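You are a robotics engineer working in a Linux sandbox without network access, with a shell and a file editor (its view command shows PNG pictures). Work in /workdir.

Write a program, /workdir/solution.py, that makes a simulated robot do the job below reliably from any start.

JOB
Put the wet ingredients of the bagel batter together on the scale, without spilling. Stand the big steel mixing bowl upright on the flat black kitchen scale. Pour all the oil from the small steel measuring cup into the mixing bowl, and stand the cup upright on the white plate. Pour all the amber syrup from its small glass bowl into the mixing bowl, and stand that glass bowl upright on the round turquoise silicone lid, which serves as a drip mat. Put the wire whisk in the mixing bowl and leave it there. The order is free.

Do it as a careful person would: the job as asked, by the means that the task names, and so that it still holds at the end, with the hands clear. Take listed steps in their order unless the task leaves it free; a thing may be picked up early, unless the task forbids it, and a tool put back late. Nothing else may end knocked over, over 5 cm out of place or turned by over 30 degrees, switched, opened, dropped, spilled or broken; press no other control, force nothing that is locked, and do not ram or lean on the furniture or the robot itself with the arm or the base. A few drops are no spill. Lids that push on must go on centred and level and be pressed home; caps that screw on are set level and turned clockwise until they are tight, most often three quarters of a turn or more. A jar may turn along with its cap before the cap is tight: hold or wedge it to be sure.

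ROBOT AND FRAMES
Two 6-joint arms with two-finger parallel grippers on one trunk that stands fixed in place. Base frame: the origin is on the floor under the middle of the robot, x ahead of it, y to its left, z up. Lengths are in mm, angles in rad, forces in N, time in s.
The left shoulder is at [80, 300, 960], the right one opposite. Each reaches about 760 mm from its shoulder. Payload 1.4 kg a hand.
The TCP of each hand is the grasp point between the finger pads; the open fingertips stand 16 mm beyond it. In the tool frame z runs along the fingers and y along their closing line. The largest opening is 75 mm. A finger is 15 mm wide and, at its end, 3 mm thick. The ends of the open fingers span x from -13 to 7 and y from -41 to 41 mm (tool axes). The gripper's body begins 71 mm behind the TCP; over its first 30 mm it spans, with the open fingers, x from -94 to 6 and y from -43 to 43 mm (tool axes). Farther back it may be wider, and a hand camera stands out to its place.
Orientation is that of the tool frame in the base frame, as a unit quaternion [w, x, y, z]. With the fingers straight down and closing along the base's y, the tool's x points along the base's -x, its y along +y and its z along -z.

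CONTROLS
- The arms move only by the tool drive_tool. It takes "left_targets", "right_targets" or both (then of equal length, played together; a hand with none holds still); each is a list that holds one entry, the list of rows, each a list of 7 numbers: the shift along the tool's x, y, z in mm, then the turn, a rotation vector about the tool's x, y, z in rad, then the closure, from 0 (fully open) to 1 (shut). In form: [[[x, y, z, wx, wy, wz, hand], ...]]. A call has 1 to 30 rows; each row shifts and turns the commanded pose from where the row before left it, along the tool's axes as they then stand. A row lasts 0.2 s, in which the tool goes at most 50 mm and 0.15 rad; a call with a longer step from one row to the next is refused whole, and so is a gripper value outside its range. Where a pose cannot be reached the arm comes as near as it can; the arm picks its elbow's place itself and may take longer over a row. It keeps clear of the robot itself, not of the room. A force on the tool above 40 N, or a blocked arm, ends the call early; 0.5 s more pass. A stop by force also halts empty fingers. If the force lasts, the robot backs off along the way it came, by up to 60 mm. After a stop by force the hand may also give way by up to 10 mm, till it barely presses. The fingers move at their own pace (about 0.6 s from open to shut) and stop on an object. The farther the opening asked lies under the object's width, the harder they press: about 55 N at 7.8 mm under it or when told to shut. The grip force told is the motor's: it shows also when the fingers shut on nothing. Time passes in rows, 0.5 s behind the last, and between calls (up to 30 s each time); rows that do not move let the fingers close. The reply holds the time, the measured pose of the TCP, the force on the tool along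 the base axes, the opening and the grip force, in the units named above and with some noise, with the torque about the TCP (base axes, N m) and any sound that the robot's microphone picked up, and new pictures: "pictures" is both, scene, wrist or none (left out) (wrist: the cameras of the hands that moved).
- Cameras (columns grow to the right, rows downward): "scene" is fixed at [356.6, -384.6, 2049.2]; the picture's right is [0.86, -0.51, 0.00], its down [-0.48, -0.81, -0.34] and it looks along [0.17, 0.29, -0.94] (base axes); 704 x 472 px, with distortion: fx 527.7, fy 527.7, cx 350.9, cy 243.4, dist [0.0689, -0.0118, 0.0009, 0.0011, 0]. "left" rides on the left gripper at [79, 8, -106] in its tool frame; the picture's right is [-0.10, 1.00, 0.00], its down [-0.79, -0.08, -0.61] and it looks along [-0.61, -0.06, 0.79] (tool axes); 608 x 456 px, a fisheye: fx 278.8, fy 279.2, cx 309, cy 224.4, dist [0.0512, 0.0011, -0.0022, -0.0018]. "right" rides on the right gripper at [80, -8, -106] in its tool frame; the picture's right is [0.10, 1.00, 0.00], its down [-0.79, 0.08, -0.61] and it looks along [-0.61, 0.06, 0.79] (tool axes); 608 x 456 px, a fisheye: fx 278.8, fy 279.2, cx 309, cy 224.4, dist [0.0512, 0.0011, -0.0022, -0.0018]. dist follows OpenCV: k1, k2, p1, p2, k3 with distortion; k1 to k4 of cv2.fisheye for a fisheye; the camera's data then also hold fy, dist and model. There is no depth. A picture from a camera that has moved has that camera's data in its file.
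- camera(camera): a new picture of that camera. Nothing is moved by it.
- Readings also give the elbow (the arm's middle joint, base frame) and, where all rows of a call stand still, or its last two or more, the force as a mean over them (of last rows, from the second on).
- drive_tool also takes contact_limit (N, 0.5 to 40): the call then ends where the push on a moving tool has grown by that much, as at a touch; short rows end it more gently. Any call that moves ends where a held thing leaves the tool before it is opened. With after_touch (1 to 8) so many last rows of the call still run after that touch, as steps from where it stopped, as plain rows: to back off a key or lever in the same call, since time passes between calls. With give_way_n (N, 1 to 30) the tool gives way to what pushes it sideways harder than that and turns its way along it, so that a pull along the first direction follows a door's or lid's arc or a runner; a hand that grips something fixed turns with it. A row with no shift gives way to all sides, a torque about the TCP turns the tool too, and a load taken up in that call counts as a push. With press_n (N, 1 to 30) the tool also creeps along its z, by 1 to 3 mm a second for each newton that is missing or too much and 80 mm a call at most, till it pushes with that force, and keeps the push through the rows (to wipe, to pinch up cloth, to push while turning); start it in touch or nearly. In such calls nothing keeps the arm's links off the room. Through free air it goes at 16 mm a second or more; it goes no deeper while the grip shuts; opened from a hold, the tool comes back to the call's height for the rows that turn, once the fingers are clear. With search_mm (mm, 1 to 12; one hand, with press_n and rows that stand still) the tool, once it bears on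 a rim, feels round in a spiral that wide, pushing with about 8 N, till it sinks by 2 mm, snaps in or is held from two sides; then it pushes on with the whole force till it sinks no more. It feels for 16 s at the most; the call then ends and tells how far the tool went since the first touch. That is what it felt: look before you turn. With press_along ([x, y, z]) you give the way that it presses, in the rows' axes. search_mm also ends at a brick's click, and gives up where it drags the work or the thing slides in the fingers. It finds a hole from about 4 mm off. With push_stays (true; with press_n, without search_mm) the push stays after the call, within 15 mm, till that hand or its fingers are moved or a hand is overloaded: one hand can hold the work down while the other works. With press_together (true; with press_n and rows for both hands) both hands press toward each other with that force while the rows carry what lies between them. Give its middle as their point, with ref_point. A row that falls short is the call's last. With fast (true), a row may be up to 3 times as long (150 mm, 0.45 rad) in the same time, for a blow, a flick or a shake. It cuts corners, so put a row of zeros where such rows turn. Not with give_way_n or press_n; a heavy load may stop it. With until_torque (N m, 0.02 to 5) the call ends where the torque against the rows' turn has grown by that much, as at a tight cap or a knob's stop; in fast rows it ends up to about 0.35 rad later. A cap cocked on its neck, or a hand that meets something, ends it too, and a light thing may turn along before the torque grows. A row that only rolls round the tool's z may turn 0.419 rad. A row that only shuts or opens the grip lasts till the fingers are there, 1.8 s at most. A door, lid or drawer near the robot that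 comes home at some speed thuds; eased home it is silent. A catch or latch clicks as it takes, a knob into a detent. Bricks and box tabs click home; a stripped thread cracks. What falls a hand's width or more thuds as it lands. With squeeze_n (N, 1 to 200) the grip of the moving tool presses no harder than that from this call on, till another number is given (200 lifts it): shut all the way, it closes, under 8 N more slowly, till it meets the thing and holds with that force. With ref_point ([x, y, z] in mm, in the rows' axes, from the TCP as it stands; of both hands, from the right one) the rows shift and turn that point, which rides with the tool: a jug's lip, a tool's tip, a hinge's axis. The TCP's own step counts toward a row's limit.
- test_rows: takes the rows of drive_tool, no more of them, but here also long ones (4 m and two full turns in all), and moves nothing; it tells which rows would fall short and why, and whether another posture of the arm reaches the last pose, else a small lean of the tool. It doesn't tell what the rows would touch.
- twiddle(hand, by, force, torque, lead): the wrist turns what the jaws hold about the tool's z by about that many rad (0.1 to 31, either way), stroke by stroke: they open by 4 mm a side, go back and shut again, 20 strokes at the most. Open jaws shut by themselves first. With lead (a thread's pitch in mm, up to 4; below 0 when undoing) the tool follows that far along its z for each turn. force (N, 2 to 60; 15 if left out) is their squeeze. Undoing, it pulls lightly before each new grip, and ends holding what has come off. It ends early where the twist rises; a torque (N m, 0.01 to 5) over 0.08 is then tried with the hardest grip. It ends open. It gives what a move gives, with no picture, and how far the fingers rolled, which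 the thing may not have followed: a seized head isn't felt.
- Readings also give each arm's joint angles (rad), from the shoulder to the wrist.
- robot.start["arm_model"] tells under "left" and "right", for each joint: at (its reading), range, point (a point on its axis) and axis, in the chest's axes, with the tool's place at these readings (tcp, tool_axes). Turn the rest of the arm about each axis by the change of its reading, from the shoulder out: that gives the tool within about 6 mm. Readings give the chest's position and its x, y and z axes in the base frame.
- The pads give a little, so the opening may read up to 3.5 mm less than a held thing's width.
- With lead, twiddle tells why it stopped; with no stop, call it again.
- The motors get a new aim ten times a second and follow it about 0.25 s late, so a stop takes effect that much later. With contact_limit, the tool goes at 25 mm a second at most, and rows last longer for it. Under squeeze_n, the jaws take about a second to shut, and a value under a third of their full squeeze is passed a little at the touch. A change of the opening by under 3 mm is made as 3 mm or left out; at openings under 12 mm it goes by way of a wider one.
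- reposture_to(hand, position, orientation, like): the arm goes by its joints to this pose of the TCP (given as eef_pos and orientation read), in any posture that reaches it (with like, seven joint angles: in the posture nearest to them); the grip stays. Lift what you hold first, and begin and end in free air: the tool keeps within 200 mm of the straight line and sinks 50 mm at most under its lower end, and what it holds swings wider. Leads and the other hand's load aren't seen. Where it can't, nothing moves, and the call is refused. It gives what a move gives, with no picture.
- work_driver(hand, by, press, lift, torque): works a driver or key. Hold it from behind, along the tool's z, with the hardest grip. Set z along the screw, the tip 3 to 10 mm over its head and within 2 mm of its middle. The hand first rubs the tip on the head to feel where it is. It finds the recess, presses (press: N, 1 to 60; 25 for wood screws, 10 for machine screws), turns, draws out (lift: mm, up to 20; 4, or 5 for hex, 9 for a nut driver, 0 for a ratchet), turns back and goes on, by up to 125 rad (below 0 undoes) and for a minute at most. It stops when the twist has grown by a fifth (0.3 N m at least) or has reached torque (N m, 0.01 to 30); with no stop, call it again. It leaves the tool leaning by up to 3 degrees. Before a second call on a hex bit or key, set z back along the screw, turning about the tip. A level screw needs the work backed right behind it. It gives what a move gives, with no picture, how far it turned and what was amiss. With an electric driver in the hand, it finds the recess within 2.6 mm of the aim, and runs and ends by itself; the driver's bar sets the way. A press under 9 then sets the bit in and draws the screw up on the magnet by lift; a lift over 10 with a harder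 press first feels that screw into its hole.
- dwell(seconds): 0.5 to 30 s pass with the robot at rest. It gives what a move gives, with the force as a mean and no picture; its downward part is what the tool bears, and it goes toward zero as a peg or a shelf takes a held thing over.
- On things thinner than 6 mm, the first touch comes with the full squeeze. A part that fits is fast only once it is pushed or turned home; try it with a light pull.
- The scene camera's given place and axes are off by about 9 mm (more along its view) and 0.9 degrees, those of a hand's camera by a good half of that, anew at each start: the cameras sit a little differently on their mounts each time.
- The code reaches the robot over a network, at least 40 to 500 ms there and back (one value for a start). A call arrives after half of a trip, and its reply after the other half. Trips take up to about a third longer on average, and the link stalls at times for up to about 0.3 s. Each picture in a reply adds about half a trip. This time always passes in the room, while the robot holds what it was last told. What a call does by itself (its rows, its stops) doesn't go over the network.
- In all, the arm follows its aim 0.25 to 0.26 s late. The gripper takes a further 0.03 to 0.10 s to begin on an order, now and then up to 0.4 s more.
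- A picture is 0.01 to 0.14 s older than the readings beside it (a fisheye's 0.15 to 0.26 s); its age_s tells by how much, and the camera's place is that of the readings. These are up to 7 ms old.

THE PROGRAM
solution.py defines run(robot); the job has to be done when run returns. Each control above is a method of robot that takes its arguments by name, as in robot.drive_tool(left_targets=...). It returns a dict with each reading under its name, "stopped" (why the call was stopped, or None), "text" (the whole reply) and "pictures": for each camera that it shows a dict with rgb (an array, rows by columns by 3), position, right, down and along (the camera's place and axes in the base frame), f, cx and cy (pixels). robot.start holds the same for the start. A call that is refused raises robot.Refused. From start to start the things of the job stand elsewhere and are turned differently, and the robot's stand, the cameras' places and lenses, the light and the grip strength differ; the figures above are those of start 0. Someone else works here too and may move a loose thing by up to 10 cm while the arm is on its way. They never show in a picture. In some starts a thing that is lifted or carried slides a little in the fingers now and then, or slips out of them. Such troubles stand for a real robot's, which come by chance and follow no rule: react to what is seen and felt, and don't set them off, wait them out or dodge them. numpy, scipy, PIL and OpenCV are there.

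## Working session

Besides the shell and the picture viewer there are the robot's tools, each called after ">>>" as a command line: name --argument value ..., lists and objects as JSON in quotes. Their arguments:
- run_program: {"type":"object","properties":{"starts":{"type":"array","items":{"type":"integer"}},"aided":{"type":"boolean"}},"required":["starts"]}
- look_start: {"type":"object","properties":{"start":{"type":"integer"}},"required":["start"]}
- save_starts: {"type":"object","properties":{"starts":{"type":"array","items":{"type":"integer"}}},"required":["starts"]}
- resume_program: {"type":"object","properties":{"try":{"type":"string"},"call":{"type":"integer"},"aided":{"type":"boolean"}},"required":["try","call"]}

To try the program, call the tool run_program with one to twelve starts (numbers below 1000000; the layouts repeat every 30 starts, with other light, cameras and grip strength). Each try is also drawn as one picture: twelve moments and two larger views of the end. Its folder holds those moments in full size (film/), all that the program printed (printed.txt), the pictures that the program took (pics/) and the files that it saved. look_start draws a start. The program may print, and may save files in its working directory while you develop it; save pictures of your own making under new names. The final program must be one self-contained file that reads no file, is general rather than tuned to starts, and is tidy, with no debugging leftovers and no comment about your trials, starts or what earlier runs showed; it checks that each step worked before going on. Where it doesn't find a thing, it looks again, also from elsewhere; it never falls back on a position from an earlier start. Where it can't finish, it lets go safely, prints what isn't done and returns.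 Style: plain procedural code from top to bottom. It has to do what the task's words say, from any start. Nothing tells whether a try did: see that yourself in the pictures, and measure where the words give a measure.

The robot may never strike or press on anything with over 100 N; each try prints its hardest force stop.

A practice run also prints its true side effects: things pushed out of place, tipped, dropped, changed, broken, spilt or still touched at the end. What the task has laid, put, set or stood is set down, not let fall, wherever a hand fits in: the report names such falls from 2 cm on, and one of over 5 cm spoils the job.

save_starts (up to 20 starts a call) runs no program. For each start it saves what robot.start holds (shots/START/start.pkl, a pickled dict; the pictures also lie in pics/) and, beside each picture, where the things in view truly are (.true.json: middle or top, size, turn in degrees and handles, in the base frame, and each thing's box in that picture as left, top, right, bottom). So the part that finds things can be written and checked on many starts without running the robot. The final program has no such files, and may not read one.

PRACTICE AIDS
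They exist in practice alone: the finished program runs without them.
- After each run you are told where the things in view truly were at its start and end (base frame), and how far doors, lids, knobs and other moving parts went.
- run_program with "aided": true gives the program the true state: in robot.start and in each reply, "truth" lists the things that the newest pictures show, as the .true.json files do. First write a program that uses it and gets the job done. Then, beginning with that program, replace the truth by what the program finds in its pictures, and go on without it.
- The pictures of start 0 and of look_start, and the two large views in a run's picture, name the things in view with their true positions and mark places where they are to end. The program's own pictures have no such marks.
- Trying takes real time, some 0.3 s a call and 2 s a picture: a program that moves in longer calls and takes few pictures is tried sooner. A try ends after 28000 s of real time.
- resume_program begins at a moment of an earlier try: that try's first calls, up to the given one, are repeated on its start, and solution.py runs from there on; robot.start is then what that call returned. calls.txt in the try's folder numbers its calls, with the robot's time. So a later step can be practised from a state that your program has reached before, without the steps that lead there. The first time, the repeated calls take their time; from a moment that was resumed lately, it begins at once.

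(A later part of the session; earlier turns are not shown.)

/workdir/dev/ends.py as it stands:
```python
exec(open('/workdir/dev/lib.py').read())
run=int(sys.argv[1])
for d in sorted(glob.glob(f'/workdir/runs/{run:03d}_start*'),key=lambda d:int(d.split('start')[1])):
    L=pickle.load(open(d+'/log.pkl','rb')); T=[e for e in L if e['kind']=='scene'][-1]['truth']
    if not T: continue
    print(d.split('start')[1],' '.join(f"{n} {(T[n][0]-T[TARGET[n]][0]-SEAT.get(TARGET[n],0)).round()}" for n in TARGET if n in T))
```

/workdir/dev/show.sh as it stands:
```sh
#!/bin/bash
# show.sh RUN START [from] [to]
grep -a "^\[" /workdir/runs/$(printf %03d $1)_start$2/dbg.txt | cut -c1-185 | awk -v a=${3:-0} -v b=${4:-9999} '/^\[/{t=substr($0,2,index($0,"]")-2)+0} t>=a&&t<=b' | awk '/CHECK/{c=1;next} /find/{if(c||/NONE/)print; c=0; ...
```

>>> run_program --starts '[240,241,242,244,245,246,247,248,249,250,251,252]' --aided true

```text
start 240: the program ran to its end; ended at 684 s after 234 calls; force stops 0; side effects: none; picture: runs/047_start240/film.png
truly, at the start (base frame, mm): steel mixing bowl middle [493.0, -361.0, 972.0], turned -171.0 degrees; kitchen scale pan top [628.0, -60.0, 928.0], turned -90.0 degrees; measuring cup middle [732.0, 160.0, 936.0], turned 0.0 degrees; side plate middle [476.0, 341.0, 920.0], turned 171.0 degrees; glass syrup bowl middle [777.0, -215.0, 935.0], turned 97.0 degrees; silicone cup lid middle [720.0, -350.0, 920.0], turned -90.0 degrees; whisk middle [420.0, 20.0, 937.0], turned -95.0 degrees; baking unit top drawer middle [609.0, 250.0, 723.0], slid to 0.0 (shut 0.0, open 380.0)
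truly, at the end (base frame, mm): steel mixing bowl middle [633.0, -74.0, 990.0], turned -40.0 degrees; kitchen scale pan top [628.0, -60.0, 928.0], turned -90.0 degrees; measuring cup middle [515.0, 310.0, 942.0], turned -39.0 degrees; side plate middle [476.0, 341.0, 920.0], turned 171.0 degrees; glass syrup bowl middle [724.0, -354.0, 955.0], turned 86.0 degrees; silicone cup lid middle [721.0, -350.0, 920.0], turned -90.0 degrees; whisk middle [585.0, -101.0, 1024.0], turned 24.0 degrees
truly, parts that move: baking unit top drawer slides from 0 (shut) to 380 (open) mm: 0 at the start, 0 to 0 on the way, 0 at the end; kitchen scale tare button slides from 0 (shut) to 2 (open) mm: -0 at the start, -0 to -0 on the way, -0 at the end; bowl cupboard drawer slides from 0 (shut) to 380 (open) mm: 0 at the start, 0 to 0 on the way, 0 at the end
[683] All four steps are done.

start 241: the program ran to its end; ended at 599 s after 216 calls; force stops 0; side effects: none; picture: runs/047_start241/film.png
truly, at the start (base frame, mm): steel mixing bowl middle [485.0, -458.0, 972.0], turned -5.0 degrees; kitchen scale pan top [628.0, -160.0, 928.0], turned -90.0 degrees; measuring cup middle [732.0, 60.0, 936.0], turned 0.0 degrees; side plate middle [506.0, 142.0, 920.0], turned -172.0 degrees; glass syrup bowl middle [796.0, -257.0, 935.0], turned -153.0 degrees; silicone cup lid middle [734.0, -445.0, 920.0], turned -4.0 degrees; whisk middle [440.0, -150.0, 937.0], turned 90.0 degrees; baking unit top drawer middle [609.0, 150.0, 723.0], slid to 0.0 (shut 0.0, open 380.0); bowl cupboard drawer middle [609.0, -475.0, 734.0], slid to 0.0 (shut 0.0, open 380.0)
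truly, at the end (base frame, mm): steel mixing bowl middle [642.0, -147.0, 990.0], turned 49.0 degrees; measuring cup middle [540.0, 172.0, 942.0], turned 45.0 degrees; side plate middle [506.0, 142.0, 920.0], turned -172.0 degrees; glass syrup bowl middle [724.0, -449.0, 955.0], turned 163.0 degrees; silicone cup lid middle [737.0, -446.0, 920.0], turned -5.0 degrees; whisk middle [637.0, -198.0, 1026.0], turned 84.0 degrees
truly, parts that move: baking unit top drawer slides from 0 (shut) to 380 (open) mm: 0 at the start, 0 to 0 on the way, 0 at the end; bowl cupboard drawer slides from 0 (shut) to 380 (open) mm: 0 at the start, 0 to 0 on the way, 0 at the end; kitchen scale tare button slides from 0 (shut) to 2 (open) mm: -0 at the start, -0 to -0 on the way, -0 at the end
[599] All four steps are done.

start 242: the program ran to its end; ended at 539 s after 184 calls; force stops 0; side effects: none; picture: runs/047_start242/film.png
truly, at the start (base frame, mm): steel mixing bowl middle [510.0, -420.0, 972.0], turned -90.0 degrees; kitchen scale pan top [628.0, -160.0, 928.0], turned -90.0 degrees; measuring cup middle [732.0, 60.0, 936.0], turned 0.0 degrees; side plate middle [485.0, 237.0, 920.0], turned 40.0 degrees; glass syrup bowl middle [775.0, -283.0, 935.0], turned -1.0 degrees; silicone cup lid middle [720.0, -468.0, 920.0], turned -180.0 degrees; whisk middle [440.0, -150.0, 937.0], turned 90.0 degrees; baking unit top drawer middle [609.0, 150.0, 723.0], slid to 0.0 (shut 0.0, open 380.0); bowl cupboard drawer middle [609.0, -475.0, 734.0], slid to 0.0 (shut 0.0, open 380.0)
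truly, at the end (base frame, mm): steel mixing bowl middle [647.0, -167.0, 990.0], turned -91.0 degrees; kitchen scale pan top [628.0, -160.0, 928.0], turned -90.0 degrees; measuring cup middle [506.0, 265.0, 942.0], turned 53.0 degrees; side plate middle [485.0, 237.0, 920.0], turned 40.0 degrees; glass syrup bowl middle [710.0, -466.0, 955.0], turned -17.0 degrees; silicone cup lid middle [721.0, -468.0, 920.0], turned -180.0 degrees; whisk middle [643.0, -222.0, 1024.0], turned 81.0 degrees
truly, parts that move: baking unit top drawer slides from 0 (shut) to 380 (open) mm: 0 at the start, 0 to 0 on the way, 0 at the end; bowl cupboard drawer slides from 0 (shut) to 380 (open) mm: 0 at the start, 0 to 0 on the way, 0 at the end; kitchen scale tare button slides from 0 (shut) to 2 (open) mm: -0 at the start, -0 to -0 on the way, -0 at the end
[538] All four steps are done.

start 244: the program ran to its end; ended at 640 s after 194 calls; force stops 0; side effects: none; picture: runs/047_start244/film.png
truly, at the start (base frame, mm): steel mixing bowl middle [510.0, -220.0, 972.0], turned -90.0 degrees; kitchen scale pan top [628.0, 40.0, 928.0], turned -90.0 degrees; measuring cup middle [732.0, 260.0, 936.0], turned 0.0 degrees; side plate middle [480.0, 415.0, 920.0], turned -82.0 degrees; glass syrup bowl middle [788.0, -106.0, 935.0], turned 5.0 degrees; silicone cup lid middle [715.0, -274.0, 920.0], turned -8.0 degrees; whisk middle [440.0, 50.0, 937.0], turned 90.0 degrees; baking unit top drawer middle [609.0, 350.0, 723.0], slid to 0.0 (shut 0.0, open 380.0); bowl cupboard drawer middle [609.0, -275.0, 734.0], slid to 0.0 (shut 0.0, open 380.0); kitchen scale tare button middle [524.0, -15.0, 929.0], slid to -0.0 (shut 0.0, open 2.0); kitchen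 scale middle [610.0, 40.0, 919.0], turned -90.0 degrees
truly, at the end (base frame, mm): steel mixing bowl middle [651.0, 40.0, 990.0], turned -92.0 degrees; kitchen scale pan top [628.0, 40.0, 928.0], turned -90.0 degrees; measuring cup middle [522.0, 415.0, 942.0], turned 2.0 degrees; side plate middle [480.0, 415.0, 920.0], turned -82.0 degrees; glass syrup bowl middle [704.0, -277.0, 955.0], turned 5.0 degrees; silicone cup lid middle [715.0, -274.0, 920.0], turned -8.0 degrees; whisk middle [614.0, 5.0, 1025.0], turned 43.0 degrees
truly, parts that move: baking unit top drawer slides from 0 (shut) to 380 (open) mm: 0 at the start, 0 to 0 on the way, 0 at the end; bowl cupboard drawer slides from 0 (shut) to 380 (open) mm: 0 at the start, 0 to 0 on the way, 0 at the end; kitchen scale tare button slides from 0 (shut) to 2 (open) mm: -0 at the start, -0 to -0 on the way, -0 at the end
[532] Setback: the whisk does not show where it was
[639] All four steps are done.

start 245: the program ran to its end; ended at 533 s after 188 calls; force stops 0; side effects: none; picture: runs/047_start245/film.png
truly, at the start (base frame, mm): steel mixing bowl middle [486.0, -289.0, 972.0], turned 10.0 degrees; kitchen scale pan top [628.0, 40.0, 928.0], turned -90.0 degrees; measuring cup middle [732.0, 260.0, 936.0], turned 0.0 degrees; side plate middle [485.0, 362.0, 920.0], turned 150.0 degrees; glass syrup bowl middle [802.0, -104.0, 935.0], turned -173.0 degrees; silicone cup lid middle [722.0, -278.0, 920.0], turned 98.0 degrees; whisk middle [425.0, 27.0, 937.0], turned -79.0 degrees; kitchen scale tare button middle [524.0, -15.0, 929.0], slid to -0.0 (shut 0.0, open 2.0); kitchen scale middle [610.0, 40.0, 919.0], turned -90.0 degrees; baking unit top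 drawer middle [609.0, 350.0, 723.0], slid to 0.0 (shut 0.0, open 380.0)
truly, at the end (base frame, mm): steel mixing bowl middle [624.0, 44.0, 990.0], turned 63.0 degrees; kitchen scale pan top [628.0, 40.0, 928.0], turned -90.0 degrees; measuring cup middle [521.0, 354.0, 942.0], turned -14.0 degrees; side plate middle [485.0, 362.0, 920.0], turned 150.0 degrees; glass syrup bowl middle [711.0, -278.0, 955.0], turned -180.0 degrees; silicone cup lid middle [722.0, -278.0, 920.0], turned 98.0 degrees; whisk middle [586.0, 5.0, 1023.0], turned 43.0 degrees
truly, parts that move: kitchen scale tare button slides from 0 (shut) to 2 (open) mm: -0 at the start, -0 to -0 on the way, -0 at the end; baking unit top drawer slides from 0 (shut) to 380 (open) mm: 0 at the start, 0 to 0 on the way, 0 at the end
[533] All four steps are done.

start 246: the program ran to its end; ended at 542 s after 188 calls; force stops 0; side effects: none; picture: runs/047_start246/film.png
truly, at the start (base frame, mm): steel mixing bowl middle [510.0, -170.0, 972.0], turned -90.0 degrees; kitchen scale pan top [628.0, 90.0, 928.0], turned -90.0 degrees; measuring cup middle [732.0, 310.0, 936.0], turned 0.0 degrees; side plate middle [500.0, 426.0, 920.0], turned -32.0 degrees; glass syrup bowl middle [712.0, -66.0, 935.0], turned 107.0 degrees; silicone cup lid middle [709.0, -277.0, 920.0], turned 90.0 degrees; whisk middle [440.0, 100.0, 937.0], turned 90.0 degrees; kitchen scale tare button middle [524.0, 35.0, 929.0], slid to -0.0 (shut 0.0, open 2.0); baking unit top drawer middle [609.0, 400.0, 723.0], slid to 0.0 (shut 0.0, open 380.0); kitchen scale middle [610.0, 90.0, 919.0], turned -90.0 degrees; bowl cupboard drawer middle [609.0, -225.0, 734.0], slid to 0.0 (shut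 0.0, open 380.0)
truly, at the end (base frame, mm): steel mixing bowl middle [633.0, 98.0, 990.0], turned -88.0 degrees; kitchen scale pan top [628.0, 90.0, 928.0], turned -90.0 degrees; measuring cup middle [532.0, 429.0, 942.0], turned 18.0 degrees; side plate middle [500.0, 426.0, 920.0], turned -32.0 degrees; glass syrup bowl middle [708.0, -280.0, 955.0], turned 109.0 degrees; silicone cup lid middle [709.0, -277.0, 920.0], turned 90.0 degrees; whisk middle [611.0, 48.0, 1025.0], turned 61.0 degrees
truly, parts that move: kitchen scale tare button slides from 0 (shut) to 2 (open) mm: -0 at the start, -0 to -0 on the way, -0 at the end; baking unit top drawer slides from 0 (shut) to 380 (open) mm: 0 at the start, 0 to 0 on the way, 0 at the end; bowl cupboard drawer slides from 0 (shut) to 380 (open) mm: 0 at the start, 0 to 0 on the way, 0 at the end
[542] All four steps are done.

start 247: the program ran to its end; ended at 545 s after 186 calls; force stops 0; side effects: none; picture: runs/047_start247/film.png
truly, at the start (base frame, mm): steel mixing bowl middle [510.0, -320.0, 972.0], turned -90.0 degrees; kitchen scale pan top [628.0, -60.0, 928.0], turned -90.0 degrees; measuring cup middle [732.0, 160.0, 936.0], turned 0.0 degrees; side plate middle [491.0, 325.0, 920.0], turned -32.0 degrees; glass syrup bowl middle [801.0, -219.0, 935.0], turned -14.0 degrees; silicone cup lid middle [720.0, -350.0, 920.0], turned -90.0 degrees; whisk middle [412.0, -18.0, 937.0], turned 93.0 degrees; baking unit top drawer middle [609.0, 250.0, 723.0], slid to 0.0 (shut 0.0, open 380.0)
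truly, at the end (base frame, mm): steel mixing bowl middle [642.0, -52.0, 990.0], turned -84.0 degrees; kitchen scale pan top [628.0, -60.0, 928.0], turned -90.0 degrees; measuring cup middle [527.0, 332.0, 942.0], turned 25.0 degrees; side plate middle [491.0, 325.0, 920.0], turned -32.0 degrees; glass syrup bowl middle [717.0, -353.0, 955.0], turned 0.0 degrees; silicone cup lid middle [721.0, -350.0, 920.0], turned -90.0 degrees; whisk middle [602.0, -15.0, 1025.0], turned -37.0 degrees
truly, parts that move: baking unit top drawer slides from 0 (shut) to 380 (open) mm: 0 at the start, 0 to 0 on the way, 0 at the end; kitchen scale tare button slides from 0 (shut) to 2 (open) mm: -0 at the start, -0 to -0 on the way, -0 at the end; bowl cupboard drawer slides from 0 (shut) to 380 (open) mm: 0 at the start, 0 to 0 on the way, 0 at the end
[544] All four steps are done.

start 248: the program ran to its end; ended at 552 s after 185 calls; force stops 0; side effects: none; picture: runs/047_start248/film.png
truly, at the start (base frame, mm): steel mixing bowl middle [505.0, -272.0, 972.0], turned -85.0 degrees; kitchen scale pan top [628.0, 40.0, 928.0], turned -90.0 degrees; measuring cup middle [732.0, 260.0, 936.0], turned 0.0 degrees; side plate middle [486.0, 334.0, 920.0], turned 165.0 degrees; glass syrup bowl middle [736.0, -113.0, 935.0], turned 71.0 degrees; silicone cup lid middle [720.0, -250.0, 920.0], turned -90.0 degrees; whisk middle [440.0, 50.0, 937.0], turned 90.0 degrees; kitchen scale tare button middle [524.0, -15.0, 929.0], slid to -0.0 (shut 0.0, open 2.0); kitchen scale middle [610.0, 40.0, 919.0], turned -90.0 degrees; baking unit top drawer middle [609.0, 350.0, 723.0], slid to 0.0 (shut 0.0, open 380.0)
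truly, at the end (base frame, mm): steel mixing bowl middle [639.0, 53.0, 990.0], turned -26.0 degrees; kitchen scale pan top [628.0, 40.0, 928.0], turned -90.0 degrees; measuring cup middle [529.0, 333.0, 942.0], turned -2.0 degrees; side plate middle [486.0, 334.0, 920.0], turned 165.0 degrees; glass syrup bowl middle [716.0, -253.0, 955.0], turned 69.0 degrees; silicone cup lid middle [721.0, -250.0, 920.0], turned -90.0 degrees; whisk middle [589.0, 74.0, 1024.0], turned -23.0 degrees
truly, parts that move: kitchen scale tare button slides from 0 (shut) to 2 (open) mm: -0 at the start, -0 to -0 on the way, -0 at the end; baking unit top drawer slides from 0 (shut) to 380 (open) mm: 0 at the start, 0 to 0 on the way, 0 at the end; bowl cupboard drawer slides from 0 (shut) to 380 (open) mm: 0 at the start, 0 to 0 on the way, 0 at the end
[552] All four steps are done.

start 249: the program ran to its end; ended at 728 s after 256 calls; force stops 0; side effects: none; picture: runs/047_start249/film.png
truly, at the start (base frame, mm): steel mixing bowl middle [510.0, -220.0, 972.0], turned -90.0 degrees; kitchen scale pan top [628.0, 40.0, 928.0], turned -90.0 degrees; measuring cup middle [732.0, 260.0, 936.0], turned 0.0 degrees; side plate middle [497.0, 361.0, 920.0], turned -176.0 degrees; glass syrup bowl middle [799.0, -87.0, 935.0], turned 68.0 degrees; silicone cup lid middle [723.0, -293.0, 920.0], turned -178.0 degrees; whisk middle [440.0, 50.0, 937.0], turned 90.0 degrees; baking unit top drawer middle [609.0, 350.0, 723.0], slid to 0.0 (shut 0.0, open 380.0); bowl cupboard drawer middle [609.0, -275.0, 734.0], slid to 0.0 (shut 0.0, open 380.0); kitchen scale tare button middle [524.0, -15.0, 929.0], slid to -0.0 (shut 0.0, open 2.0); kitchen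 scale middle [610.0, 40.0, 919.0], turned -90.0 degrees
truly, at the end (base frame, mm): steel mixing bowl middle [632.0, 51.0, 990.0], turned -37.0 degrees; kitchen scale pan top [628.0, 40.0, 928.0], turned -90.0 degrees; measuring cup middle [530.0, 364.0, 942.0], turned -7.0 degrees; side plate middle [497.0, 361.0, 920.0], turned -176.0 degrees; glass syrup bowl middle [718.0, -299.0, 955.0], turned 16.0 degrees; silicone cup lid middle [724.0, -293.0, 920.0], turned -178.0 degrees; whisk middle [609.0, 6.0, 1027.0], turned 63.0 degrees
truly, parts that move: baking unit top drawer slides from 0 (shut) to 380 (open) mm: 0 at the start, 0 to 0 on the way, 0 at the end; bowl cupboard drawer slides from 0 (shut) to 380 (open) mm: 0 at the start, 0 to 0 on the way, 0 at the end; kitchen scale tare button slides from 0 (shut) to 2 (open) mm: -0 at the start, -0 to -0 on the way, -0 at the end
[728] All four steps are done.

start 250: the program ran to its end; ended at 814 s after 282 calls; force stops 0; side effects: none; picture: runs/047_start250/film.png
truly, at the start (base frame, mm): steel mixing bowl middle [510.0, -420.0, 972.0], turned -90.0 degrees; kitchen scale pan top [628.0, -160.0, 928.0], turned -90.0 degrees; measuring cup middle [732.0, 60.0, 936.0], turned 0.0 degrees; side plate middle [458.0, 202.0, 920.0], turned -83.0 degrees; glass syrup bowl middle [808.0, -283.0, 935.0], turned -8.0 degrees; silicone cup lid middle [713.0, -436.0, 920.0], turned 94.0 degrees; whisk middle [440.0, -150.0, 937.0], turned 90.0 degrees; baking unit top drawer middle [609.0, 150.0, 723.0], slid to 0.0 (shut 0.0, open 380.0); bowl cupboard drawer middle [609.0, -475.0, 734.0], slid to 0.0 (shut 0.0, open 380.0)
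truly, at the end (base frame, mm): steel mixing bowl middle [636.0, -155.0, 990.0], turned -117.0 degrees; kitchen scale pan top [628.0, -160.0, 928.0], turned -90.0 degrees; measuring cup middle [472.0, 230.0, 942.0], turned 54.0 degrees; side plate middle [458.0, 202.0, 920.0], turned -83.0 degrees; glass syrup bowl middle [705.0, -442.0, 955.0], turned -45.0 degrees; silicone cup lid middle [713.0, -436.0, 920.0], turned 94.0 degrees; whisk middle [627.0, -210.0, 1024.0], turned 87.0 degrees
truly, parts that move: baking unit top drawer slides from 0 (shut) to 380 (open) mm: 0 at the start, 0 to 0 on the way, 0 at the end; bowl cupboard drawer slides from 0 (shut) to 380 (open) mm: 0 at the start, 0 to 0 on the way, 0 at the end; kitchen scale tare button slides from 0 (shut) to 2 (open) mm: -0 at the start, -0 to -0 on the way, -0 at the end
[814] All four steps are done.

start 251: the program ran to its end; ended at 633 s after 222 calls; force stops 0; side effects: none; picture: runs/047_start251/film.png
truly, at the start (base frame, mm): steel mixing bowl middle [510.0, -320.0, 972.0], turned -90.0 degrees; kitchen scale pan top [628.0, -60.0, 928.0], turned -90.0 degrees; measuring cup middle [732.0, 160.0, 936.0], turned 0.0 degrees; side plate middle [507.0, 274.0, 920.0], turned 69.0 degrees; glass syrup bowl middle [796.0, -171.0, 935.0], turned 33.0 degrees; silicone cup lid middle [712.0, -359.0, 920.0], turned 92.0 degrees; whisk middle [440.0, -50.0, 937.0], turned 90.0 degrees; baking unit top drawer middle [609.0, 250.0, 723.0], slid to 0.0 (shut 0.0, open 380.0)
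truly, at the end (base frame, mm): steel mixing bowl middle [627.0, -63.0, 990.0], turned -30.0 degrees; kitchen scale pan top [628.0, -60.0, 928.0], turned -90.0 degrees; measuring cup middle [539.0, 294.0, 942.0], turned 48.0 degrees; side plate middle [507.0, 274.0, 920.0], turned 69.0 degrees; glass syrup bowl middle [711.0, -355.0, 955.0], turned -12.0 degrees; silicone cup lid middle [713.0, -359.0, 920.0], turned 92.0 degrees; whisk middle [619.0, -119.0, 1025.0], turned 94.0 degrees
truly, parts that move: baking unit top drawer slides from 0 (shut) to 380 (open) mm: 0 at the start, 0 to 0 on the way, 0 at the end; kitchen scale tare button slides from 0 (shut) to 2 (open) mm: -0 at the start, -0 to -0 on the way, -0 at the end; bowl cupboard drawer slides from 0 (shut) to 380 (open) mm: 0 at the start, 0 to 0 on the way, 0 at the end
[632] All four steps are done.

start 252: the program ran to its end; ended at 631 s after 205 calls; force stops 0; side effects: none; picture: runs/047_start252/film.png
truly, at the start (base frame, mm): steel mixing bowl middle [510.0, -320.0, 972.0], turned -90.0 degrees; kitchen scale pan top [628.0, -60.0, 928.0], turned -90.0 degrees; measuring cup middle [732.0, 160.0, 936.0], turned 0.0 degrees; side plate middle [518.0, 266.0, 920.0], turned -172.0 degrees; glass syrup bowl middle [714.0, -223.0, 935.0], turned 123.0 degrees; silicone cup lid middle [720.0, -350.0, 920.0], turned -90.0 degrees; whisk middle [440.0, -50.0, 937.0], turned 90.0 degrees; baking unit top drawer middle [609.0, 250.0, 723.0], slid to 0.0 (shut 0.0, open 380.0)
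truly, at the end (base frame, mm): steel mixing bowl middle [631.0, -58.0, 990.0], turned -62.0 degrees; kitchen scale pan top [628.0, -60.0, 928.0], turned -90.0 degrees; measuring cup middle [565.0, 259.0, 942.0], turned -14.0 degrees; side plate middle [518.0, 266.0, 920.0], turned -172.0 degrees; glass syrup bowl middle [715.0, -352.0, 955.0], turned 97.0 degrees; silicone cup lid middle [721.0, -350.0, 920.0], turned -90.0 degrees; whisk middle [596.0, -16.0, 1025.0], turned -43.0 degrees
truly, parts that move: baking unit top drawer slides from 0 (shut) to 380 (open) mm: 0 at the start, 0 to 0 on the way, 0 at the end; kitchen scale tare button slides from 0 (shut) to 2 (open) mm: -0 at the start, -0 to -0 on the way, -0 at the end; bowl cupboard drawer slides from 0 (shut) to 380 (open) mm: 0 at the start, 0 to 0 on the way, 0 at the end
[630] All four steps are done.
```

```bash
cd /workdir; python3 dev/ends.py 47; dev/show.sh 47 244 480 640 | cut -c1-200; grep -h "TRUE MOVE\|TAKE\|PRINT" runs/047_start250/dbg.txt runs/047_start252/dbg.txt | cut -c1-200
```

```text
240 bowl [  5. -14.  -0.] glass [ 3. -4.  0.] cup [ 5. -4. -2.] whisk [-48. -27.   2.]
241 bowl [14. 13. -0.] glass [-13.  -3.   0.] cup [ 3. -1. -2.] whisk [ -5. -51.   2.]
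242 bowl [19. -7. -0.] glass [-11.   2.   0.] cup [-5. -7. -2.] whisk [ -4. -55.   2.]
244 bowl [23.  0. -0.] glass [-11.  -3.   0.] cup [-1. -2. -2.] whisk [-37. -35.   2.]
245 bowl [-4.  4. -0.] glass [-11.   0.   0.] cup [-6.  3. -2.] whisk [-38. -39.   2.]
246 bowl [ 5.  8. -0.] glass [-1. -3.  0.] cup [ -9. -10.  -2.] whisk [-22. -50.   2.]
247 bowl [14.  8. -0.] glass [-4. -3.  0.] cup [ -3. -11.  -2.] whisk [-40.  37.   2.]
248 bowl [11. 13. -0.] glass [-5. -3.  0.] cup [-0.  1. -2.] whisk [-50.  21.   2.]
249 bowl [ 4. 11. -0.] glass [-6. -6.  0.] cup [-10.   8.  -2.] whisk [-23. -45.   2.]
250 bowl [ 8.  5. -0.] glass [-8. -6.  0.] cup [-12.  -7.  -2.] whisk [ -9. -55.   2.]
251 bowl [-1. -3. -0.] glass [-2.  4.  0.] cup [  3. -12.  -2.] whisk [ -8. -56.   2.]
252 bowl [ 3.  2. -0.] glass [-6. -2.  0.] cup [ 5.  4. -2.] whisk [-35.  42.   2.]
[482.0]   hold cup 0.51 w 5.1 d 15 change [-0.  1.  4.] [-1.  2.  1.] eb [10. -2. -6.] after [13. -1. -8.] tilt 6->5 {'yaw': -5.0, 'tilt': 8, : [947.0, 1023.0]}
[487.6]   settle 1 calls, off [-0.9  2.5 -0.2] 0.7 deg
[492.1]   lower 3 calls, left -1.1 lag -1.2
[494.0] LET_GO left call 146
[494.0]   width 5.1
[503.4]   ** TRUE MOVE cup [  6.  -3. -43.] to [479. 413. 916.] {'yaw': 2.0, 'tilt': 0, : [916.0, 968.0]}
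[503.4] TAKE whisk call 151
[503.4] GRIP whisk 23.9 right -1 [-6. -2. -4.  0.]
[524.7]   handle 0.67 shift [2. 3.] err [ 2. -4.]
[531.0]   settle 1 calls, off [-1.3  0.6  0.9] 0.3 deg
[531.0]   ** TRUE MOVE whisk [13. 70.  0.] to [453. 120. 929.] {'yaw': 90.0, 'tilt': 0, : [910.0, 963.0]}
[532.1]   handle 0.47 shift [ 43. -12.] err [-25.  -1.]
[532.1] PRINT Setback: the whisk does not show where it was
[541.2] TAKE whisk call 161
[541.2] GRIP whisk 30.4 left -1 [13. -5. -0. 11.]
[565.3]   handle 0.68 shift [13. 11.] err [12.  5.]
[571.6]   settle 1 calls, off [0.8 0.4 1.4] 0.4 deg
[572.7]   handle 0.64 shift [-2. -1.] err [10.  4.]
[576.7]   settle 2 calls, off [ 0.2 -0.9 -1.2] 0.4 deg
[582.7]   lower 3 calls, left 23.0 lag 26.1
[583.8]   handle 0.57 shift [-1. -2.] err [9. 2.]
[589.9] PUT left call 175
[596.1]   find radi bowl match 0.68 edge 0.67 at [657.  39. 928.] err [ 6. -1.  0.] moved [ 2. -1.  0.]
[598.6]   sight bowl 0.46 shift [-0. 15.  0.] skew [-2.2  0.7 -0.4] sag -6.3 err [ 3. 15.  0.]
[613.3]   settle 2 calls, off [ 2.  -2.1 -1.9] 0.3 deg
[613.3]   find radi bowl match 0.67 edge 0.68 at [656.  54. 928.] err [ 5. 14.  0.] moved [ 2. -1.  0.]
[616.4]   settle 1 calls, off [ 0.6 -0.  -1.1] 0.5 deg
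[622.4]   lower 4 calls, left -0.4 lag 0.2
[624.4] LET_GO left call 188
[624.4]   width 19.9
[639.4]     leaning 0.61
[639.4] PRINT All four steps are done.
[ 56.0] TAKE bowl call 20
[161.7]   ** TRUE MOVE bowl [ 20.   0. -84.] to [ 638. -158.  928.] {'yaw': -88.0, 'tilt': 0, 'foot_top_z': [928.0, 1053.0]}
[161.7] TAKE bowl call 57
[274.6]   ** TRUE MOVE bowl [  7. -31. -34.] to [ 551. -624.  910.] {'yaw': 180.0, 'tilt': 0, 'foot_top_z': [910.0, 1035.0]}
[274.6] TAKE glass call 91
[449.4]   ** TRUE MOVE glass [  3. -12. -25.] to [ 705. -442.  930.] {'yaw': -45.0, 'tilt': 0, 'foot_top_z': [930.0, 980.0]}
[468.9] TAKE bowl call 154
[563.6]   ** TRUE MOVE bowl [ 16.  16. -64.] to [ 636. -155.  928.] {'yaw': -117.0, 'tilt': 0, 'foot_top_z': [928.0, 1053.0]}
[563.6] TAKE cup call 196
[724.9]   ** TRUE MOVE cup [ -3.   5. -43.] to [446. 195. 916.] {'yaw': 54.0, 'tilt': 0, 'foot_top_z': [916.0, 968.0]}
[724.9] TAKE whisk call 248
[813.6]   ** TRUE MOVE whisk [8. 0. 0.] to [ 627. -210.  929.] {'yaw': 87.0, 'tilt': 53, 'foot_top_z': [906.0, 1142.0]}
[813.6] PRINT All four steps are done.
[ 25.8] TAKE bowl call 14
[141.6]   ** TRUE MOVE bowl [  7.   2. -61.] to [631. -58. 928.] {'yaw': -62.0, 'tilt': 0, 'foot_top_z': [928.0, 1053.0]}
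[141.6] TAKE glass call 47
[345.1]   ** TRUE MOVE glass [  7.  -6. -29.] to [ 715. -352.  930.] {'yaw': 97.0, 'tilt': 0, 'foot_top_z': [930.0, 980.0]}
[345.1] TAKE cup call 108
[522.5]   ** TRUE MOVE cup [ 10.   8. -54.] to [523. 270. 916.] {'yaw': -14.0, 'tilt': 0, 'foot_top_z': [916.0, 968.0]}
[522.5] TAKE whisk call 170
[629.6]   ** TRUE MOVE whisk [20. -2.  0.] to [596. -16. 929.] {'yaw': -43.0, 'tilt': 60, 'foot_top_z': [906.0, 1143.0]}
[629.6] PRINT All four steps are done.
```

```bash
cd /workdir; for s in 244 242 241; do dev/show.sh 47 $s 0 900 | grep -B9 "TRUE MOVE bowl" | cut -c1-210; echo; done; cat dev/dbg.py | head -120
```

```text
[ 96.8]   lower 5 calls, left -3.6 lag 1.8
[103.6]   hold bowl 0.58 w 14.0 d 35 change [-17.  27.  -8.] [-5. -1.  7.] eb [  2. -14. -25.] after [3. 5. 1.] tilt 3->6 {'yaw': -91.0, 'tilt': 11, : [973.0, 1164.0
[103.6] PUT right call 32
[118.0]   settle 2 calls, off [0.8 0.8 1.4] 0.6 deg
[119.1]   hold bowl 0.64 w 14.0 d 32 change [ 3.  8. -6.] [-2.  0.  2.] eb [ 6.  4. 11.] after [-2. 11. 13.] tilt 6->7 {'yaw': -90.0, 'tilt': 9, : [948.0, 1130.0]}
[126.8]   settle 2 calls, off [0.1 1.8 1.4] 0.5 deg
[131.5]   lower 3 calls, left 14.1 lag -14.7
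[134.1] LET_GO right call 44
[134.1]   width 13.7
[146.0]   ** TRUE MOVE bowl [ 22.   2. -49.] to [651.  40. 928.] {'yaw': -92.0, 'tilt': 0, : [928.0, 1053.0]}

[ 77.9]   lower 5 calls, left -0.9 lag 2.3
[ 84.1]   hold bowl 0.59 w 7.3 d 26 change [-20.  -9.  14.] [ 5. -5. -3.] eb [-1.  3.  5.] after [19. 13. 17.] tilt 2->6 {'yaw': -91.0, 'tilt': 4, : [959.0, 1109.0]}
[ 84.1] PUT right call 29
[ 94.6]   settle 1 calls, off [-1.2  0.6  0.8] 1.0 deg
[ 95.5]   hold bowl 0.61 w 7.3 d 27 change [ 4. -1. -5.] [-0.  0.  0.] eb [18. 11. 18.] after [14.  6. 18.] tilt 6->6 {'yaw': -90.0, 'tilt': 6, : [951.0, 1112.0]}
[103.1]   settle 2 calls, off [2.7 0.1 1. ] 0.6 deg
[110.9]   lower 6 calls, left 11.1 lag 5.9
[112.4] LET_GO right call 43
[112.4]   width 7.3
[123.2]   ** TRUE MOVE bowl [ 34.   9. -42.] to [ 647. -167.  928.] {'yaw': -91.0, 'tilt': 0, : [928.0, 1053.0]}

[ 75.3]   lower 5 calls, left -0.7 lag 5.2
[ 81.3]   hold bowl 0.62 w 6.4 d 20 change [ 9. -1.  1.] [ 2.  3. -1.] eb [-3.  1. -2.] after [ -6.   3. -10.] tilt 4->6 {'yaw': -10.0, 'tilt': 3, : [979.0, 1123.0]}
[ 81.3] PUT right call 29
[ 90.7]   settle 1 calls, off [-1.2 -1.8  1.5] 0.8 deg
[ 91.5]   hold bowl 0.52 w 6.4 d 19 change [ 4. -1. -2.] [ 2.  3. -0.] eb [ 3.  3. -7.] after [-0.  3. -9.] tilt 6->6 {'yaw': -9.0, 'tilt': 8, : [939.0, 1108.0]}
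[ 97.2]   settle 1 calls, off [1.6 0.1 2.4] 0.5 deg
[ 99.9]   lower 2 calls, left 0.9 lag -16.5
[102.2] LET_GO right call 38
[102.2]   width 6.4
[110.8]   ** TRUE MOVE bowl [ 14.  -2. -52.] to [ 498. -595.  910.] {'yaw': -14.0, 'tilt': 0, : [910.0, 1035.0]}
--
[313.7]   lower 4 calls, left -2.6 lag 5.2
[319.7]   hold bowl 0.56 w 6.5 d 27 change [-9. 10. -4.] [ 1.  1. -3.] eb [4. 5. 9.] after [14. 13. 15.] tilt 3->1 {'yaw': -8.0, 'tilt': 7, : [955.0, 1124.0]}
[319.7] PUT right call 112
[331.2]   settle 1 calls, off [-1.8  1.   1.7] 0.8 deg
[332.1]   hold bowl 0.60 w 6.5 d 15 change [  9. -13.   6.] [ 1.  1. -3.] eb [10. 13. 12.] after [12. -3.  5.] tilt 5->4 {'yaw': 42.0, 'tilt': 10, : [940.0, 1120.0]}
[339.1]   settle 3 calls, off [ 0.5  1.4 -0.7] 0.6 deg
[350.2]   lower 10 calls, left 5.8 lag 10.8
[351.4] LET_GO right call 131
[351.4]   width 6.5
[361.6]   ** TRUE MOVE bowl [ 14.  21. -40.] to [ 642. -147.  928.] {'yaw': 49.0, 'tilt': 0, : [928.0, 1053.0]}



# ======== debug layer
np.set_printoptions(precision=1,suppress=True,linewidth=200)
LOG=[]; BOT=[None]; TRUTH={}
def _now(): return BOT[0]['readings']['time'] if BOT[0] else 0
_OUT=[None]
def _say(*a):
    if _OUT[0] is None: _OUT[0]=open('dbg.txt','w')
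    print(f'[{_now():5.1f}]',*a,file=_OUT[0],flush=True)
def _moved(raw):
    held=[a['holds'] for a in BOT[0]['arms']] if BOT[0] else []
    for n,p in true_things(raw).items():
        o=TRUTH.get('T',{}).get(n)
        if o is not None and n not in held and norm(p[0]-o[0])>4: _say('  ** TRUE MOVE',n,(p[0]-o[0]).round(),'to',p[0].round(),_tiltof(raw,n))
def _tiltof(raw,name):
    for t in raw:
        if NAMES.get(t['name'])==name: return {k:v for k,v in t.items() if k not in('name','box','size','handles','centre','top')}
class _Robot:
    def __init__(s,r): s.r=r; s.start=r.start; s.Refused=r.Refused; s.n=0
    def __getattr__(s,n):
        def f(**k):
            o=getattr(s.r,n)(**k); s.n+=1
            if o.get('truth') and o.get('pictures'):
                _moved(o['truth']); TRUTH['raw']=o['truth']; TRUTH['T']=dict(TRUTH.get('T',{}),**true_things(o['truth']))
            if o.get('stopped'): _say('STOPPED',n,o['stopped'])
            return o
        return f
def _wrap(name,before=None,after=None):
    f=globals()[name]
    def g(*a,**k):
        b=before(*a,**k) if before else None
        o=f(*a,**k)
        if after: after(o,b,*a,**k)
        return o
    globals()[name]=g
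def _err(name,pose):
    T=TRUTH.get('T',{})
    return (pose[0]-T[name][0]).round() if name in T else ''
def _tilt(name):
    for t in TRUTH.get('raw',[]):
        if NAMES.get(t['name'])==name: return {k:v for k,v in t.items() if k not in('name','box','size','handles','centre','top')}
LAST={}
def _pack(v): return dict({k:x for k,x in v.items() if k!='lab'},shown=np.packbits(v['shown']>0))
def _fit(o,b,view,name,guess,spread,pivot=None,samples=0):
    LAST['score']=o[1]
    if view['model']=='fisheye':
        LOG.append({'kind':'fit','t':_now(),'view':_pack(view),'name':name,'guess':guess,'spread':spread,'pivot':pivot,'pose':o[0],'score':o[1],'truth':TRUTH.get('T')})
_wrap('fit_pose',after=_fit)
def _sv(o,b,bot):
    LOG.append({'kind':'scene','t':_now(),'view':_pack(o),'things':dict(bot['things']),'arms':[dict(a) for a in bot['arms']],'readings':{k:v for k,v in bot['readings'].items() if k not in('pictures',)},'truth':TRUTH.get('T')})
_wrap('scene_view',after=_sv)
_wrap('find_by_surface',after=lambda o,b,*a:LAST.update(match=o[1]))
_wrap('find_by_rim',after=lambda o,b,*a:_say('    rim',round(o[1],2)))
_wrap('find_whisk',after=lambda o,b,*a:LAST.update(match=o[1]))
def _find(o,b,bot,view,cues,name):
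    old=bot['things'].get(name)
    _say('  find',view['model'][:4],name,f"match {LAST['match']:.2f}",'NONE' if o is None else f"edge {LAST.get('score',0):.2f} at {o[0].round()} err {_err(name,o)} moved {'' if old is None else (o[0]-old[0]).round()}")
_wrap('find',after=_find)
def _sight(o,b,bot,arm,name,*a):
    _say('  sight',name,f"{LAST['score']:.2f} shift",(bot['things'][name][0]-b).round(),'skew',turn_of(arm['skew'])/DEG,f"sag {arm['sag']:.1f}",'err',_err(name,bot['things'][name]))
_wrap('sight',before=lambda bot,arm,name,*a:bot['things'][name][0],after=_sight)
def _fh(o,b,view,guess,*a):
    T=TRUTH.get('T',{}).get('whisk'); g=lambda p:p[0]+p[1]@WHISK_GRIP
    _say('  handle',f"{o[1]:.2f} shift",((g(o[0])-g(guess))@guess[1])[:2].round(),'err',((g(o[0])-g(T))@T[1])[:2].round() if T else '')
    LOG.append({'kind':'handle','t':_now(),'view':_pack(view),'name':'whisk','guess':guess,'pose':o[0],'score':o[1],'truth':TRUTH.get('T')})
_wrap('fit_handle',after=_fh)
_wrap('find_bar',after=lambda o,b,v,hub,edge,sh:len(sh)>1 and _say('    leaning',round(o[1],2)))
def _mh(o,b,bot,arm):
    if arm['holds']=='whisk': return
    p=thing_pose(arm['hold'],hand_pose(bot,arm)); p0=thing_pose(b,hand_pose(bot,arm))
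    _say('  hold',arm['holds'],f"{LAST['score']:.2f} w {grip_width(bot,arm)} d {grip_depth(arm):.0f} change",(arm['hold'][0]-b[0]).round(),(turn_of(arm['hold'][1]@b[1].T)/DEG).round(),'err before',_err(arm['holds'],p0),'after',_err(arm['holds'],p),f"tilt {tilt_of(p0[1])/DEG:.0f}->{tilt_of(p[1])/DEG:.0f}",_tilt(arm['holds']))
_wrap('measure_hold',before=lambda bot,arm:arm['hold'],after=_mh)
_wrap('choose_grip',after=lambda o,b,arms,things,name:_say('GRIP',name,round(o[0],1),*([o[1]['name'],o[2],(o[3][:4]/DEG).round()] if o[1] else [])))
_wrap('make_way',after=lambda o,b,bot:'spot' in bot['things'] and _say('SPOT',bot['things']['spot'][0]))
_wrap('new_bot',after=lambda o,b,r:BOT.__setitem__(0,o))
_wrap('calibrate_mount',after=lambda o,b,bot,arm:_say('mount',arm['name'],arm['mount']))
def _settle(o,b,bot,arm,goal,*a):
    p,w=hand_pose(bot,arm),tool_pose(arm,goal)
    _say('  settle',bot['robot'].n-b,'calls, off',(p[0]-w[0]),f"{norm(turn_of(p[1].T@w[1]))/DEG:.1f} deg")
_wrap('settle',before=lambda bot,*a:bot['robot'].n,after=_settle)
_wrap('lower',before=lambda bot,*a:bot['robot'].n,after=lambda o,b,bot,arm,h,*a:_say('  lower',bot['robot'].n-b,f"calls, left {hand_pose(bot,arm)[0][2]-h:.1f} lag {hand_pose(bot,arm)[0][2]-tool_pose(arm,arm['aim'])[0][2]:.1f}"))
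def _anchor(bot,arm,q):
    if q is not PARKED: _say('  ANCHOR aim',(arm['aim']/DEG).round(),'read',(q/DEG).round(),bot['readings']['text'][:900])
_wrap('anchor',before=_anchor)
_wrap('check_place',before=lambda bot,name:_say('  CHECK',name))
_wrap('let_go',before=lambda bot,arm:_say('  width',grip_width(bot,arm)))
for _n in ('take','pour','put','let_go','park','look_from_hands'):
    _wrap(_n,before=(lambda n:lambda bot,*a:_say(n.upper(),*[x if isinstance(x,str) else x['name'] for x in a],'call',bot['robot'].n))(_n))
_print=print
def print(*a,**k):
    if not k: _say('PRINT',*a); _print(f'[{_now():.0f}]',*a)
    else: _print(*a,**k)
_run=run
def run(robot):
    try: _run(_Robot(robot))
    finally: pickle.dump(LOG,open('log.pkl','wb'))
_wrap('plan_pour',after=lambda o,b,things,arm:arm is not None and any(arm is a for a in BOT[0]['arms']) and _say('  pour plan off',round(o[1])))
```

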